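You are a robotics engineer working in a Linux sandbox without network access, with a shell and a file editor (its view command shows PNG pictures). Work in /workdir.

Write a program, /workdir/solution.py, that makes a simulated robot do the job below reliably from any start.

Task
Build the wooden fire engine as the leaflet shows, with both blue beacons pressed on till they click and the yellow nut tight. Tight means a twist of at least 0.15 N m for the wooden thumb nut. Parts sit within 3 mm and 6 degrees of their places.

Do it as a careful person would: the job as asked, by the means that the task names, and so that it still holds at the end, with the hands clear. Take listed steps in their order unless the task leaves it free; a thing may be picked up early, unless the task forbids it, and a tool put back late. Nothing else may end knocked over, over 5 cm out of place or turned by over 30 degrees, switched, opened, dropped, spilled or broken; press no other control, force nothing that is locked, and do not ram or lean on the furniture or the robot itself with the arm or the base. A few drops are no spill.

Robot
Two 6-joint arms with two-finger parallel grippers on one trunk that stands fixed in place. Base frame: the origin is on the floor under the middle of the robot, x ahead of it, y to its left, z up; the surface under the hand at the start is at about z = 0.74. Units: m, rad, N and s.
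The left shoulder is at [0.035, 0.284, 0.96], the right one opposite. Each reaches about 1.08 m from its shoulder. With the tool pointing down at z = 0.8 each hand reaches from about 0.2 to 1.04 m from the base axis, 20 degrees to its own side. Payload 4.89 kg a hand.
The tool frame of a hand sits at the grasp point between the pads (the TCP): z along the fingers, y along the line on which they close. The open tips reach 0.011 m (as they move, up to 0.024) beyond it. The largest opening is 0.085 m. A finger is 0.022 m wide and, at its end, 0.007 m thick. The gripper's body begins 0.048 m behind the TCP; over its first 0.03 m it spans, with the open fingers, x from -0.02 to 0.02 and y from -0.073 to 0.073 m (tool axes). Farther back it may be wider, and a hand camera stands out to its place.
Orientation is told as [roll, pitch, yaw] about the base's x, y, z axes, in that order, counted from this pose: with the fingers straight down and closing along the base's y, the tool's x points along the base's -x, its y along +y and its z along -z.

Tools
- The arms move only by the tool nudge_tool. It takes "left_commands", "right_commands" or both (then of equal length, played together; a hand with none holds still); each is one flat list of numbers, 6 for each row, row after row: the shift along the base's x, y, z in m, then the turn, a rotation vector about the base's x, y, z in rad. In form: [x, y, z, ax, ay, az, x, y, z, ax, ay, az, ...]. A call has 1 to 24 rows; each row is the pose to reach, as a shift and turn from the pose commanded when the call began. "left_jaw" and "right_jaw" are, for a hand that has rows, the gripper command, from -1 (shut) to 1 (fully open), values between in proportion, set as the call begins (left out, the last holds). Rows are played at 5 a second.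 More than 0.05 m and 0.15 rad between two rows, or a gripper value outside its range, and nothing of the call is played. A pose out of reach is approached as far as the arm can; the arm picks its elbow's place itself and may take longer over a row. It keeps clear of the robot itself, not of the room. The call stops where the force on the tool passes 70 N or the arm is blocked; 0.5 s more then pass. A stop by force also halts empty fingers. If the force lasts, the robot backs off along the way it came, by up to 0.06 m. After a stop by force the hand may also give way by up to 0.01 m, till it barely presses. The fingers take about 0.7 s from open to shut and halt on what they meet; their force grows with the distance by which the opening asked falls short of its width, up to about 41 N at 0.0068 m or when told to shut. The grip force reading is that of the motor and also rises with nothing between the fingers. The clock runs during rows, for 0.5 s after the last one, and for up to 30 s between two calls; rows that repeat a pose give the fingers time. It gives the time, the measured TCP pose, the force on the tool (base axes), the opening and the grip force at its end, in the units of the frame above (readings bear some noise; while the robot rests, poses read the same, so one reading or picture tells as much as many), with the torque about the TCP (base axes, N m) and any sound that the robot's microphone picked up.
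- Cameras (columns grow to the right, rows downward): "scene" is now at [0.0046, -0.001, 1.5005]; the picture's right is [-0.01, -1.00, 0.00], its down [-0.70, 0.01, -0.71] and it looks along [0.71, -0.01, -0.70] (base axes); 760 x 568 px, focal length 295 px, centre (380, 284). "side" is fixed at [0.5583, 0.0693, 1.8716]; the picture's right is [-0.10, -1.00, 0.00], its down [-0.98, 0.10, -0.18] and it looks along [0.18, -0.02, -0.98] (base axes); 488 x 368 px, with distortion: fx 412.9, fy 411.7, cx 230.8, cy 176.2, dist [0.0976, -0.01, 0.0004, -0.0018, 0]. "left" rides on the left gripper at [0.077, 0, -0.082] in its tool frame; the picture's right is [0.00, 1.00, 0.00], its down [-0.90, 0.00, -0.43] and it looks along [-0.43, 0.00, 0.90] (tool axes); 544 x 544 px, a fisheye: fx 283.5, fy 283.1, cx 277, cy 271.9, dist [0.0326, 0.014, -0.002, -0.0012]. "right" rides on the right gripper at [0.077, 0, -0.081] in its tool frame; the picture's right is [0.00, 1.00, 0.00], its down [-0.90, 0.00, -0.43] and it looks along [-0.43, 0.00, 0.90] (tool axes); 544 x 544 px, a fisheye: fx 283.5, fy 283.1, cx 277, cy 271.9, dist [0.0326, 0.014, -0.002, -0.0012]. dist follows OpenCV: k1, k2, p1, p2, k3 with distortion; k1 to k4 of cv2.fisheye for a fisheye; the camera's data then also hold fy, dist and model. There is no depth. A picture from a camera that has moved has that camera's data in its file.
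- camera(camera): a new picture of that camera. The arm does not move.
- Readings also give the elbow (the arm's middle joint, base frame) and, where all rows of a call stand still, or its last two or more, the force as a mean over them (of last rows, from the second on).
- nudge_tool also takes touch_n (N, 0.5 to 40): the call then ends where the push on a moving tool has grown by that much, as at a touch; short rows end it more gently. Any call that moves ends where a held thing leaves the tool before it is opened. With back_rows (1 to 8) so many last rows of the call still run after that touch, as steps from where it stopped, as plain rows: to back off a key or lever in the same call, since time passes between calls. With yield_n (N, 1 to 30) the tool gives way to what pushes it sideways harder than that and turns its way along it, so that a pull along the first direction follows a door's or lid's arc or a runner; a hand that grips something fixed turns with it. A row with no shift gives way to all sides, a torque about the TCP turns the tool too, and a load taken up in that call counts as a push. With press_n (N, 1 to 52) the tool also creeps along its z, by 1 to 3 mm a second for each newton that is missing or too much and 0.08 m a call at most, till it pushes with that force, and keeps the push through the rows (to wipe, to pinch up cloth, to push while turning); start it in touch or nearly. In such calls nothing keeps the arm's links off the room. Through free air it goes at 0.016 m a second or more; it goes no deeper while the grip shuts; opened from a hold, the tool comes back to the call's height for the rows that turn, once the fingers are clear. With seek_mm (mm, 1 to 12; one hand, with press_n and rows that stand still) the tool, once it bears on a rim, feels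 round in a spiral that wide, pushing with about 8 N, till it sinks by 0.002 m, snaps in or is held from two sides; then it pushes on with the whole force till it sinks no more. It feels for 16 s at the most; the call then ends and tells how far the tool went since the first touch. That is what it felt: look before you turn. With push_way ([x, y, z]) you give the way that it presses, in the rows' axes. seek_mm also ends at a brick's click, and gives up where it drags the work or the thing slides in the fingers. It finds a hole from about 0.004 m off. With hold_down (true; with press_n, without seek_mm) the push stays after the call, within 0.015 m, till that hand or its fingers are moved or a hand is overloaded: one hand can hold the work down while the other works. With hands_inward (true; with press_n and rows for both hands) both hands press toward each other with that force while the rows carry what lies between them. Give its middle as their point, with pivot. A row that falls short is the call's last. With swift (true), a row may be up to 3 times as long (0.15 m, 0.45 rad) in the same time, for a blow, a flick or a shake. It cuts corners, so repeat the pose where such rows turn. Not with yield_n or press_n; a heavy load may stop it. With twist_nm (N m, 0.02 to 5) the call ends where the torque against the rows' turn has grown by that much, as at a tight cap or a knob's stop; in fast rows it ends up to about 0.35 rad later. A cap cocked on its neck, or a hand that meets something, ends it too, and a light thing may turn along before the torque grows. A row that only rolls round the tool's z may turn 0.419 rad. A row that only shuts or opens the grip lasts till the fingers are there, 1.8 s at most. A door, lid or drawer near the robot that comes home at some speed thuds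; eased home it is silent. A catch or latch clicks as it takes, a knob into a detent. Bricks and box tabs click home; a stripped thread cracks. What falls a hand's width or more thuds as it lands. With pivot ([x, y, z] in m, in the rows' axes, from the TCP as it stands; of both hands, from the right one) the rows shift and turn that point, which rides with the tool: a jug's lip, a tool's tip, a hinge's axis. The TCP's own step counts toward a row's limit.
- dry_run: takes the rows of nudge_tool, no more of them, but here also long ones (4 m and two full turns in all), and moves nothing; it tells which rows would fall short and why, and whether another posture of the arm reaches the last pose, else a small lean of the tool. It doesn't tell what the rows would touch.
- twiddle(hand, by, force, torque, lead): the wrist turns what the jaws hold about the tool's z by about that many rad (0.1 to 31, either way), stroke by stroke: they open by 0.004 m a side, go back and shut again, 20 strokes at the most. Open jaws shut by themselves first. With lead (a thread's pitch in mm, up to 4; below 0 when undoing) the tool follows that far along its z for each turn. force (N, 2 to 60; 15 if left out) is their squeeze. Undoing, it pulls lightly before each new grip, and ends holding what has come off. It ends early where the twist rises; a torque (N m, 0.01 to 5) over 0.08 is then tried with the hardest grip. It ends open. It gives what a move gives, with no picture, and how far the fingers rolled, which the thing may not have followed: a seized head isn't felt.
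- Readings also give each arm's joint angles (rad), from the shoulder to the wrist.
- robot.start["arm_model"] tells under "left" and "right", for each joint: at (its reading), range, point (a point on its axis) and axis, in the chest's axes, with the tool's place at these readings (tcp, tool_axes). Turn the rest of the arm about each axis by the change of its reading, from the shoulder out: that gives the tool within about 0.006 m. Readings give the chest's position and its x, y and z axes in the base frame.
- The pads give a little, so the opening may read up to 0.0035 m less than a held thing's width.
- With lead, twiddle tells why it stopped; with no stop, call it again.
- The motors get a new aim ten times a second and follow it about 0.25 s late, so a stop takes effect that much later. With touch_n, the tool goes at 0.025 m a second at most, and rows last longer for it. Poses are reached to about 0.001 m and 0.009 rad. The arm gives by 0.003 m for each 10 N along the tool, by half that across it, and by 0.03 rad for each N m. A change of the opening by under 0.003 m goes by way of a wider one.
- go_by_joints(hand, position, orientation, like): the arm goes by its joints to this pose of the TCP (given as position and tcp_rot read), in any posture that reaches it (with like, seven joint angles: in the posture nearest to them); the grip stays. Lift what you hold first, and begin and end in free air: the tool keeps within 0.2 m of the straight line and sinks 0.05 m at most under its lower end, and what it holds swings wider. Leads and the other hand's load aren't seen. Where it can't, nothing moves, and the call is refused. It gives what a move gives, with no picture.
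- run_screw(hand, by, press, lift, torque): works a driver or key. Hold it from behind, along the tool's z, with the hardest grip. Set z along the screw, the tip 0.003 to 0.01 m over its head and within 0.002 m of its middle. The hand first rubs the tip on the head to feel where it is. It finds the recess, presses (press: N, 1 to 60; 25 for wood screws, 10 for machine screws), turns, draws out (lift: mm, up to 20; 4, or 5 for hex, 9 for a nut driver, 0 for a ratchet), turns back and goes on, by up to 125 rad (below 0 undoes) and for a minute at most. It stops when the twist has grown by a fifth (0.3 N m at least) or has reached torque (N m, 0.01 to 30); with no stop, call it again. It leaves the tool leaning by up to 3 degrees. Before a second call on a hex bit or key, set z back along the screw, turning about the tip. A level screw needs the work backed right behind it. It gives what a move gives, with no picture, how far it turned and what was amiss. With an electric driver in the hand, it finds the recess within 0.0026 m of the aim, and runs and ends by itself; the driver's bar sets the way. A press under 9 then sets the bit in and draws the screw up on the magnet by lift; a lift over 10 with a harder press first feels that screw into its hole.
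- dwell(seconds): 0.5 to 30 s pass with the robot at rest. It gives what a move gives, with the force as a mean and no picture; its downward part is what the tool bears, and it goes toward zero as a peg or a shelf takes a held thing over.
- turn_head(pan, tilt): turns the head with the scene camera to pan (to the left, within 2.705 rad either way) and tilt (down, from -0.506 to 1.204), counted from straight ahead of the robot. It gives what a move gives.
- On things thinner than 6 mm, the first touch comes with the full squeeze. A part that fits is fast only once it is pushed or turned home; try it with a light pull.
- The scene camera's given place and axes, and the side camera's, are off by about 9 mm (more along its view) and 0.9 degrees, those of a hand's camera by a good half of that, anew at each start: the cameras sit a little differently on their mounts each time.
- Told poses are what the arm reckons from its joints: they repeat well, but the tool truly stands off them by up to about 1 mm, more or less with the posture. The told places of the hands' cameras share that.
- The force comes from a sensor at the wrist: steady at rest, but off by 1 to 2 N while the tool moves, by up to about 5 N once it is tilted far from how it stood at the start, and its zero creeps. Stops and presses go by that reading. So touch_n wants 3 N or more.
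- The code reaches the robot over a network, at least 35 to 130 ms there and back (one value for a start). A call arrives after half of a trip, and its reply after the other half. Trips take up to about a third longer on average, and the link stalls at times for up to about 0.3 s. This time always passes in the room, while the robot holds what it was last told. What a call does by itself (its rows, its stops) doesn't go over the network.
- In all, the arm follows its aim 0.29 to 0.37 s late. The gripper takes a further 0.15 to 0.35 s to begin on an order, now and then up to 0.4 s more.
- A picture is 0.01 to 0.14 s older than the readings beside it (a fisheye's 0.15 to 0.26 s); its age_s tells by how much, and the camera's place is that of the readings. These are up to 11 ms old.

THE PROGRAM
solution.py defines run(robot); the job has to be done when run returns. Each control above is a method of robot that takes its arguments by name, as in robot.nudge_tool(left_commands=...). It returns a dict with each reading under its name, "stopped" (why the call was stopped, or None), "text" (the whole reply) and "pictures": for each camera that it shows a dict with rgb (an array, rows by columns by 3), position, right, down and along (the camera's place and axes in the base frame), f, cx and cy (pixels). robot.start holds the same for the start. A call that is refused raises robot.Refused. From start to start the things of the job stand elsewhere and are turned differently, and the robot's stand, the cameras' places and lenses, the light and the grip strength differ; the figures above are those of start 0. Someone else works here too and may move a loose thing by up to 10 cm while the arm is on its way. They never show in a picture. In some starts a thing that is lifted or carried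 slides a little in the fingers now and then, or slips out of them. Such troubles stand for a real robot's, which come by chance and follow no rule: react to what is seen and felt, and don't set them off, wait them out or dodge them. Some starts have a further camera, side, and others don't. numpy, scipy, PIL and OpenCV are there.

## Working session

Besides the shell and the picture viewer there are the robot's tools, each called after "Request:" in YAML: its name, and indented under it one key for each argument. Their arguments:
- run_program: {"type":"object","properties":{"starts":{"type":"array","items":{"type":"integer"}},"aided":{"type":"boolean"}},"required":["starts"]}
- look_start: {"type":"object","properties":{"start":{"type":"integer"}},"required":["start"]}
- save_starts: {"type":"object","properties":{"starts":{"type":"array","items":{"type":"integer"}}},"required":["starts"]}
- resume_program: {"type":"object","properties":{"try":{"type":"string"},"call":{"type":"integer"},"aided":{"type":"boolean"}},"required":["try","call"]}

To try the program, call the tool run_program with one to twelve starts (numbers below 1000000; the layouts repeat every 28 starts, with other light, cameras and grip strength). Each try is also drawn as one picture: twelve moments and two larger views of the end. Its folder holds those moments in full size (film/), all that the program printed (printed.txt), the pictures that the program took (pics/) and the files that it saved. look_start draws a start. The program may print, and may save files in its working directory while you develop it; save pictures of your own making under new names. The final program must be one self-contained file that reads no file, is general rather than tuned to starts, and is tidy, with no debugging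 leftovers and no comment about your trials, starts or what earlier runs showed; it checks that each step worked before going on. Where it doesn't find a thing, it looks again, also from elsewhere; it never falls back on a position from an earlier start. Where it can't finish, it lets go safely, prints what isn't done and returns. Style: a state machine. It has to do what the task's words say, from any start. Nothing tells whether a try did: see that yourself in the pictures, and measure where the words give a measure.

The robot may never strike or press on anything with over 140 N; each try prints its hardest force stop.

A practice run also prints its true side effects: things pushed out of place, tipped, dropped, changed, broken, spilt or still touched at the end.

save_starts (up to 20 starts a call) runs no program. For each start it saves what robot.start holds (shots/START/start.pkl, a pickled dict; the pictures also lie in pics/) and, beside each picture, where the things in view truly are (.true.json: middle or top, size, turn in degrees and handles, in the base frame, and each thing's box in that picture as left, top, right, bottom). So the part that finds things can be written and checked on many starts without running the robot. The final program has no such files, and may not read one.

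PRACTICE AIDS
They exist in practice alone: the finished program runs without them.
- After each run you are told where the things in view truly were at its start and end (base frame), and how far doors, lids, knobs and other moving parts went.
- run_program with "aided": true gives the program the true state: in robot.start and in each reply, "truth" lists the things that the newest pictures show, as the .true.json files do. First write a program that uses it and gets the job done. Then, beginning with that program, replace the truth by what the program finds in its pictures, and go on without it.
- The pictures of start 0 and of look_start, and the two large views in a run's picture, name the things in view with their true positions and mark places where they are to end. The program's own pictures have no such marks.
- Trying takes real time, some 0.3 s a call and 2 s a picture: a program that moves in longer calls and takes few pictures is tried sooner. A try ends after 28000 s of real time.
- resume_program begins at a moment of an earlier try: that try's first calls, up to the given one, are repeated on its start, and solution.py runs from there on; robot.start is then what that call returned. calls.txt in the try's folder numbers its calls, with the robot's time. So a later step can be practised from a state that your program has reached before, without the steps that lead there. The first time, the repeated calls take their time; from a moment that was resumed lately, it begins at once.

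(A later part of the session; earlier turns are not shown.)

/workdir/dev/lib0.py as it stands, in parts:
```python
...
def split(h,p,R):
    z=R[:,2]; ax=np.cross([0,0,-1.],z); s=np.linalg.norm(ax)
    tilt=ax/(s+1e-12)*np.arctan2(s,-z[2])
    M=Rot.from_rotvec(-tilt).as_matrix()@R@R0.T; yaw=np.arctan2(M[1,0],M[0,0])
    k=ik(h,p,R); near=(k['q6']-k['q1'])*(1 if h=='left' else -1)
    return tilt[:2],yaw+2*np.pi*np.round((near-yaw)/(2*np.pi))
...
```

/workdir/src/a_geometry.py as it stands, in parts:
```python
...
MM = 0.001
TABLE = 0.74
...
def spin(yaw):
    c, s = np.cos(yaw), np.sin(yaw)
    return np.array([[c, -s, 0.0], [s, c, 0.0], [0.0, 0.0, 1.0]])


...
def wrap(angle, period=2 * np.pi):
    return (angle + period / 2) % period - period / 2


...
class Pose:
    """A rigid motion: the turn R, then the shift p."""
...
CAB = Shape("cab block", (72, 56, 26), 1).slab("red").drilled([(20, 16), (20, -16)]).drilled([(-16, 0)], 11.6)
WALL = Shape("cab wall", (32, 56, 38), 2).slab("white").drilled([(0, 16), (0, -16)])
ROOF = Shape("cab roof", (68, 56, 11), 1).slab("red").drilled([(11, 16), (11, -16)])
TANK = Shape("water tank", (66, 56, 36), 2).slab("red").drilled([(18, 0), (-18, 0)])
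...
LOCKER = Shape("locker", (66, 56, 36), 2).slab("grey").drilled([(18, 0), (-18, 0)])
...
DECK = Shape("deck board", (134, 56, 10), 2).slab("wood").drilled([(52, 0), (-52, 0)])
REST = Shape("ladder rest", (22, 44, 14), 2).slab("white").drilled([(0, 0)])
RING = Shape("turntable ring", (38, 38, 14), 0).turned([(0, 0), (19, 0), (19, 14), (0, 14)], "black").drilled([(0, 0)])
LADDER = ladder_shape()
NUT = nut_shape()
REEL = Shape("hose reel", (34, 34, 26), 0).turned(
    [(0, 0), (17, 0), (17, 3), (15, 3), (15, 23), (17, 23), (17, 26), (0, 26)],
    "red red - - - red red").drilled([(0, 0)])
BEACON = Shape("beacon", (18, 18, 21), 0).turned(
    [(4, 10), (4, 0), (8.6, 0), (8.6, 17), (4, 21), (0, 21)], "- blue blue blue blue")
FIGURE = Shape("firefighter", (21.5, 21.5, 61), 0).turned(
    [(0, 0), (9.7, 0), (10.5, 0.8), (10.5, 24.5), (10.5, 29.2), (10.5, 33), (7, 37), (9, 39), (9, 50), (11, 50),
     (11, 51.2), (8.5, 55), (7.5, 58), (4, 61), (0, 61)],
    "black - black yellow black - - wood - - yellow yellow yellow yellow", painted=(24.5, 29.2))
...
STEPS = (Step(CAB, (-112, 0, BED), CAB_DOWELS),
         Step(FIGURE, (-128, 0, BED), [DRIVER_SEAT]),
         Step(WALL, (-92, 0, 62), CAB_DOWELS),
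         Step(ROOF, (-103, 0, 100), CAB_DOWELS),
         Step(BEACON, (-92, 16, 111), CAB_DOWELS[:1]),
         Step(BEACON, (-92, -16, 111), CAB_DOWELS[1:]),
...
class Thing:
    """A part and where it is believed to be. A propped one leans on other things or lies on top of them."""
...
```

```bash
cd /workdir; ls runs/046_start309 runs/046_start309/film; cd dev; export OMP_NUM_THREADS=1; cat > t8.py <<'E'
from common import *
# end poses as told by the tool: chassis, cab, wall, roof, driver, rear figure, tank, locker, deck, rest, ring, ladder, reel, beacon, beacon, nut
D={300:"865 -117 808 -90;866 -9 789 -90;865 -29 821 90;866 -19 845 -90;865 -252 792 0;866 6 806 0;865 -92 794 -90;864 -160 794 90;865 -126 817 90;865 -75 829 89;864 -178 829 0;864 -126 842 90;865 -216 789 0;849 -29 862 0;881 -29 862 0;865 -178 856 0",
301:"863 -116 808 -91;864 -9 789 -91;864 -29 821 89;864 -18 845 -91;865 7 806 0;862 -250 792 0;864 -91 794 89;862 -160 794 -91;863 -126 817 89;863 -74 829 -91;863 -178 829 0;863 -126 842 -91;863 -216 789 0;848 -28 862 0;880 -29 862 0;863 -178 856 0",
302:"864 32 808 -90;865 140 789 -90;865 119 821 90;864 131 845 -90;864 -102 792 0;865 155 806 0;865 57 794 -90;864 -11 794 90;864 23 817 -90;864 75 829 -90;865 -29 829 0;865 23 842 -90;864 -67 789 0;849 120 862 0;881 120 862 0;864 -29 856 0",
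303:"864 110 808 -91;868 217 789 -92;866 197 821 88;867 208 845 -92;861 -24 792 0;867 233 806 0;865 135 794 89;863 66 794 88;864 100 817 88;866 153 829 -92;863 49 829 0;865 101 842 -92;862 11 789 0;851 198 862 0;883 197 862 0;863 48 856 0",
304:"839 -52 808 -89;837 55 789 -89;837 35 821 91;837 46 845 -89;837 71 806 0;841 -186 792 0;839 -27 794 91;840 -96 794 -89;839 -62 817 91;838 -10 829 91;841 -114 829 0;839 -61 842 91;841 -152 789 0;853 35 862 0;821 35 862 0;840 -114 856 0",
305:"866 -68 808 -89;864 39 789 -90;865 19 821 90;865 30 845 -90;864 55 806 0;868 -203 792 0;865 -43 794 90;867 -111 794 91;865 -77 817 90;865 -25 829 93;867 -129 829 0;866 -77 842 90;867 -168 789 0;849 19 862 0;881 20 862 0;866 -130 856 0",
306:"867 29 808 -89;866 137 789 -89;866 117 821 -89;866 127 845 -89;865 152 806 0;868 -105 792 0;867 54 794 -89;867 -14 794 90;867 20 817 91;866 71 829 91;867 -32 829 0;867 19 842 91;868 -70 789 0;849 117 862 0;881 117 862 0;867 -32 856 0",
307:"813 -34 808 -73;781 69 789 -72;787 49 821 107;784 60 845 -73;776 85 806 0;852 -163 792 0;805 -10 794 -74;825 -76 794 -73;816 -43 817 -73;801 7 829 107;831 -93 829 0;816 -43 842 107;842 -129 789 0;772 45 862 0;802 54 862 0;831 -93 856 0",
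308:"827 -2 808 -92;830 105 789 -92;829 85 821 88;830 96 845 -92;823 -137 792 0;830 121 806 0;828 22 794 88;826 -46 794 88;826 -12 817 88;829 41 829 88;826 -64 829 0;827 -12 842 -92;824 -102 789 0;814 86 862 0;846 85 862 0;825 -64 856 0",
309:"865 82 808 -90;865 189 789 -90;865 169 821 -90;864 180 845 -90;865 205 806 0;866 -52 792 0;866 106 794 90;866 38 794 90;865 73 817 90;865 124 829 -90;865 21 829 0;865 73 842 90;866 -18 789 0;881 169 862 0;849 169 862 0;865 20 856 0"}
O=[CAB,WALL,ROOF,FIGURE,FIGURE,TANK,LOCKER,DECK,REST,RING,LADDER,REEL,BEACON,BEACON,NUT]
for s,d in D.items():
    R=np.array([r.split() for r in d.split(';')],float); c=R[0]
    P=Pose([*c[:2]*MM,TABLE],spin(np.radians(c[3])))@Pose([.0035,0,0]); e=[]
    for st in STEPS:
        m=Thing(st.shape,P@st.seat).middle/MM
        e.append(min((np.linalg.norm(r[:3]-m),abs(np.degrees(wrap(np.radians(r[3]-c[3]),2*np.pi/sh.turns))) if sh.turns in(1,2) else 0) for r,sh in zip(R[1:],O) if sh is st.shape))
    print(s,np.max(e,0))
E
python t8.py; cd ..; for s in 300 301 302 303 304 305 306 307 308 309; do echo -n "$s snap $(grep -c snap runs/046_start$s/calls.txt) pop $(grep -c ' pop' runs/046_start$s/calls.txt) crack $(grep -c crack runs/046_start$s/calls.txt); "; done; echo; sed -n '100,102p' runs/046_start309/calls.txt | cut -c1-300
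```

```text
runs/046_start309:
calls.txt
film
film.png
pics
printed.txt
solution.py

runs/046_start309/film:
00_0s.png
01_57s.png
02_150s.png
03_216s.png
04_338s.png
05_530s.png
06_818s.png
07_1064s.png
08_1316s.png
09_1539s.png
10_1896s.png
11_2251s.png
300 [1.87 1.  ]
301 [1.81 0.  ]
302 [1.87 0.  ]
303 [2.58 1.  ]
304 [1.89 0.  ]
305 [1.73 2.  ]
306 [1.73 1.  ]
307 [1.64 1.  ]
308 [2.02 0.  ]
309 [1.87 0.  ]
300 snap 0 pop 0 crack 0; 301 snap 0 pop 0 crack 0; 302 snap 0 pop 0 crack 0; 303 snap 0 pop 0 crack 0; 304 snap 0 pop 0 crack 0; 305 snap 0 pop 0 crack 0; 306 snap 0 pop 0 crack 0; 307 snap 0 pop 0 crack 0; 308 snap 0 pop 0 crack 0; 309 snap 0 pop 0 crack 0; 
100 247.0 s nudge_tool
101 248.8 s nudge_tool
102 250.6 s nudge_tool
```

View /workdir/runs/046_start309/film.png

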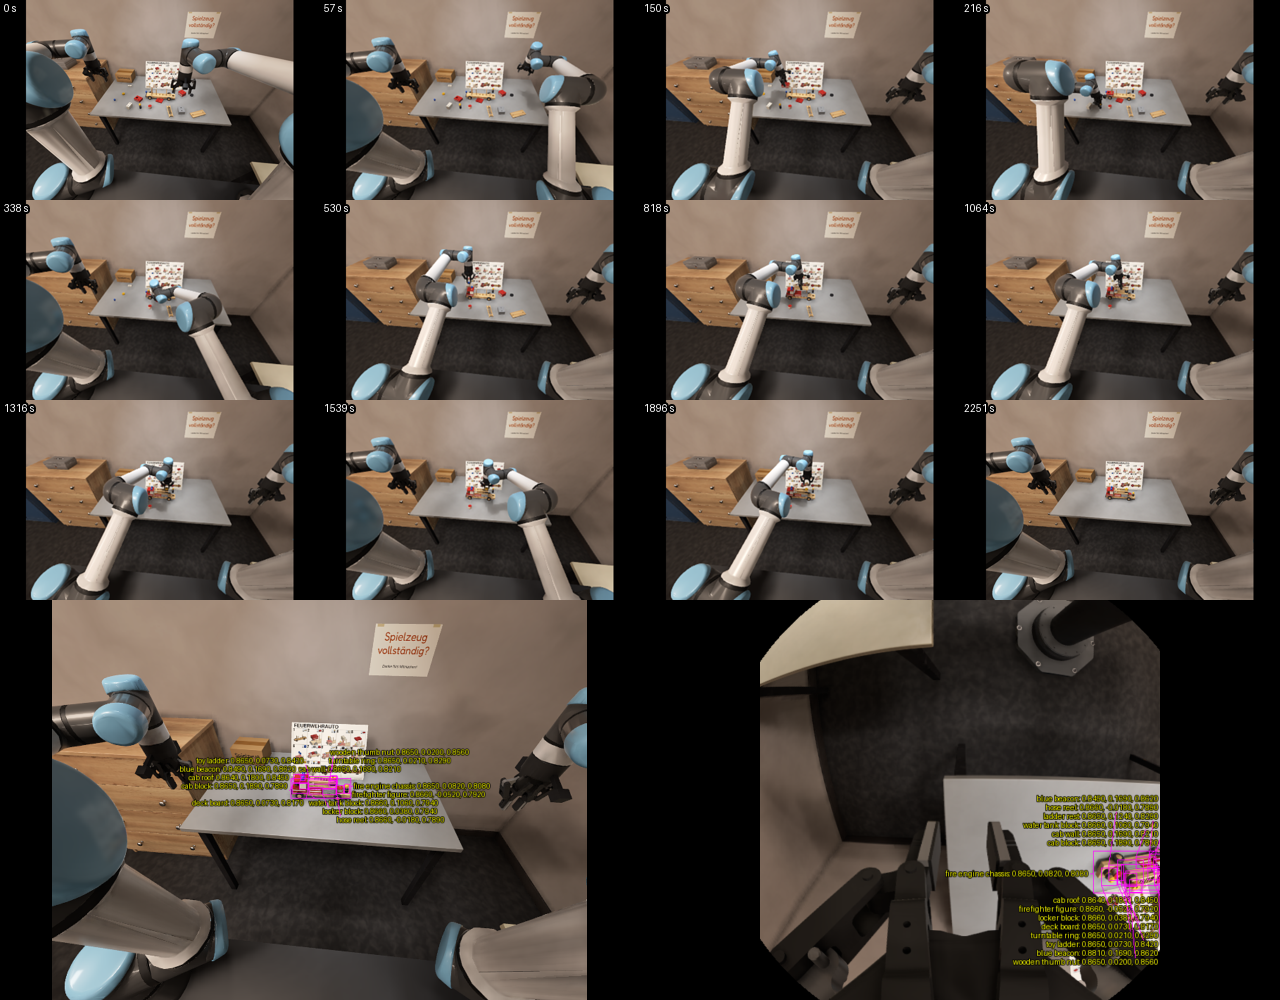

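```bash
cd /workdir/dev; export OMP_NUM_THREADS=1; python - <<'E'
import glob,cv2,numpy as np
ims=[]
for s in range(300,310):
    F=sorted((f for f in glob.glob(f'/workdir/runs/046_start{s}/pics/*.png')),key=lambda f:int(f.split('/')[-1].split('_')[0]))
    im=cv2.imread(F[-1])[40:400,60:500]; im=cv2.resize(im,(440,360)); cv2.putText(im,str(s),(8,24),0,.8,(0,255,0),2); ims.append(im)
ims+=[ims[0]*0]*2
cv2.imwrite('m.png',np.vstack([np.hstack(ims[i:i+3]) for i in range(0,12,3)]))
E
cd ..; cmp solution.py runs/046_start309/solution.py && cmp solution.py old/final_0910.py && echo same; grep -n "#" solution.py | grep -i "start [0-9]\|run [0-9]\|trial[s]* show\|debug\|TODO"
```

```text
same
```

View /workdir/dev/m.png

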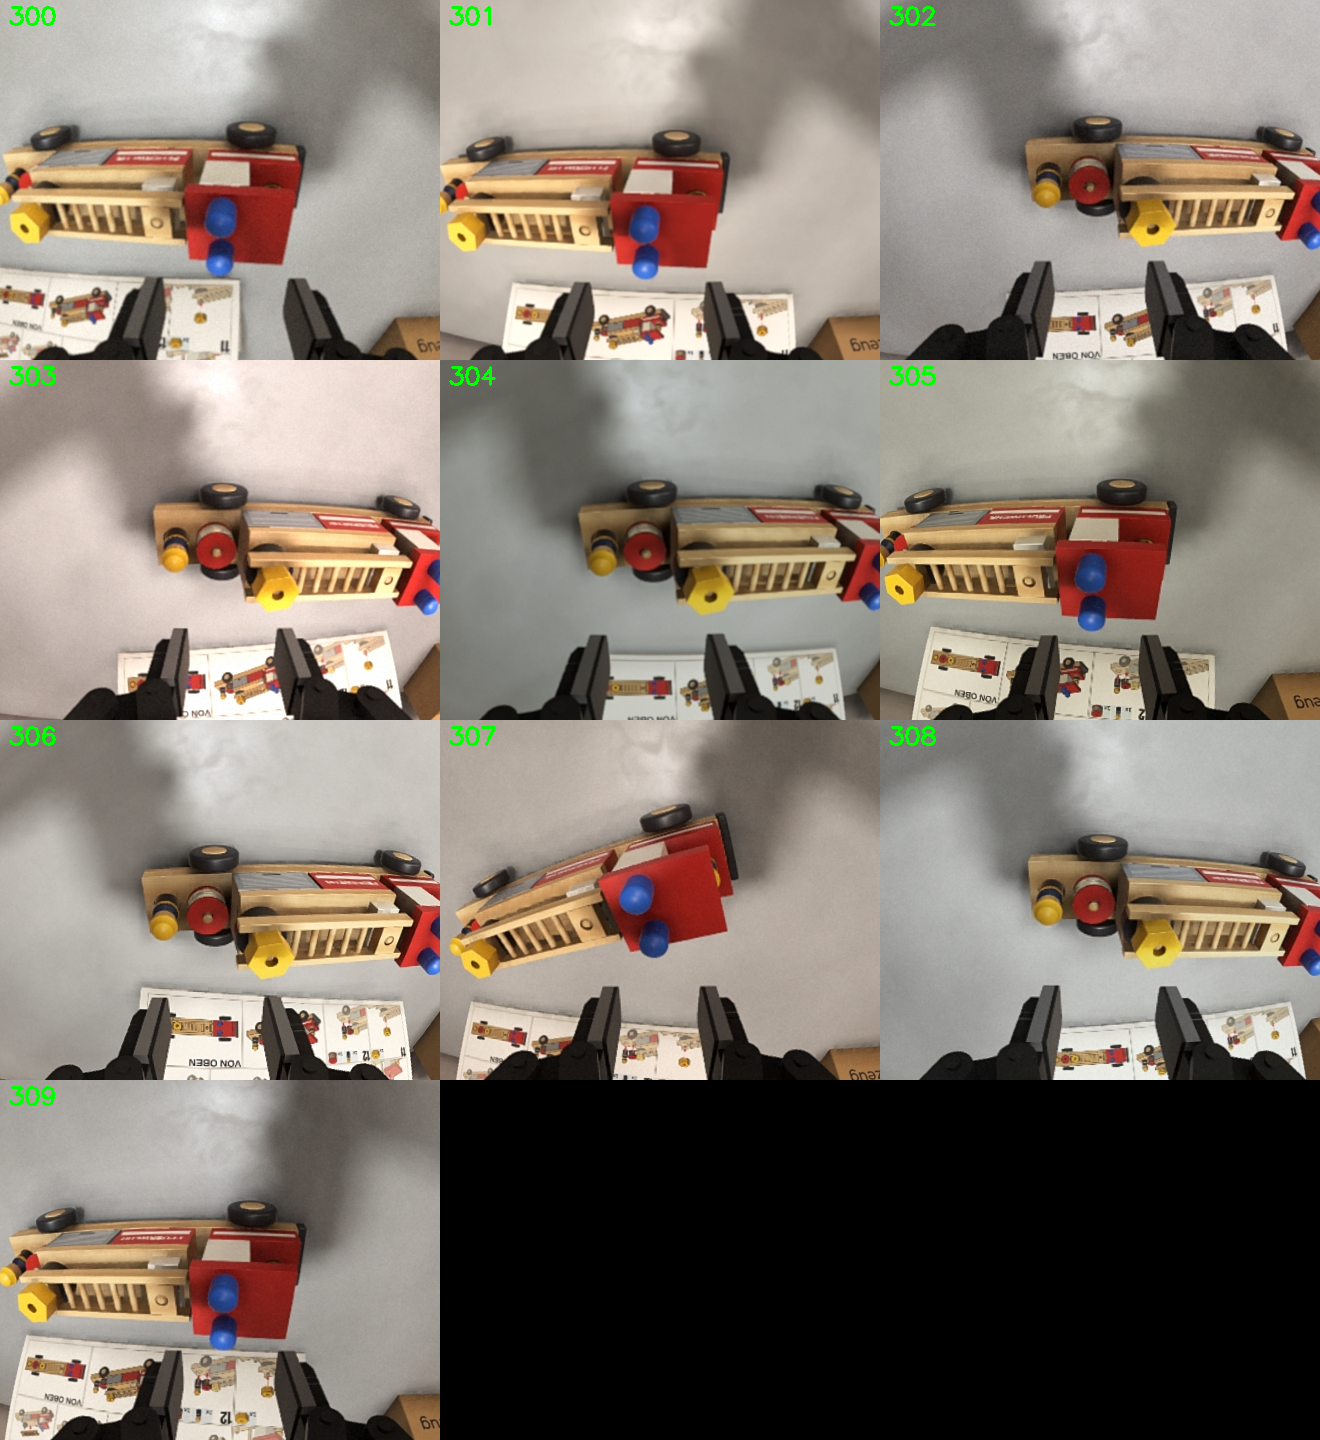

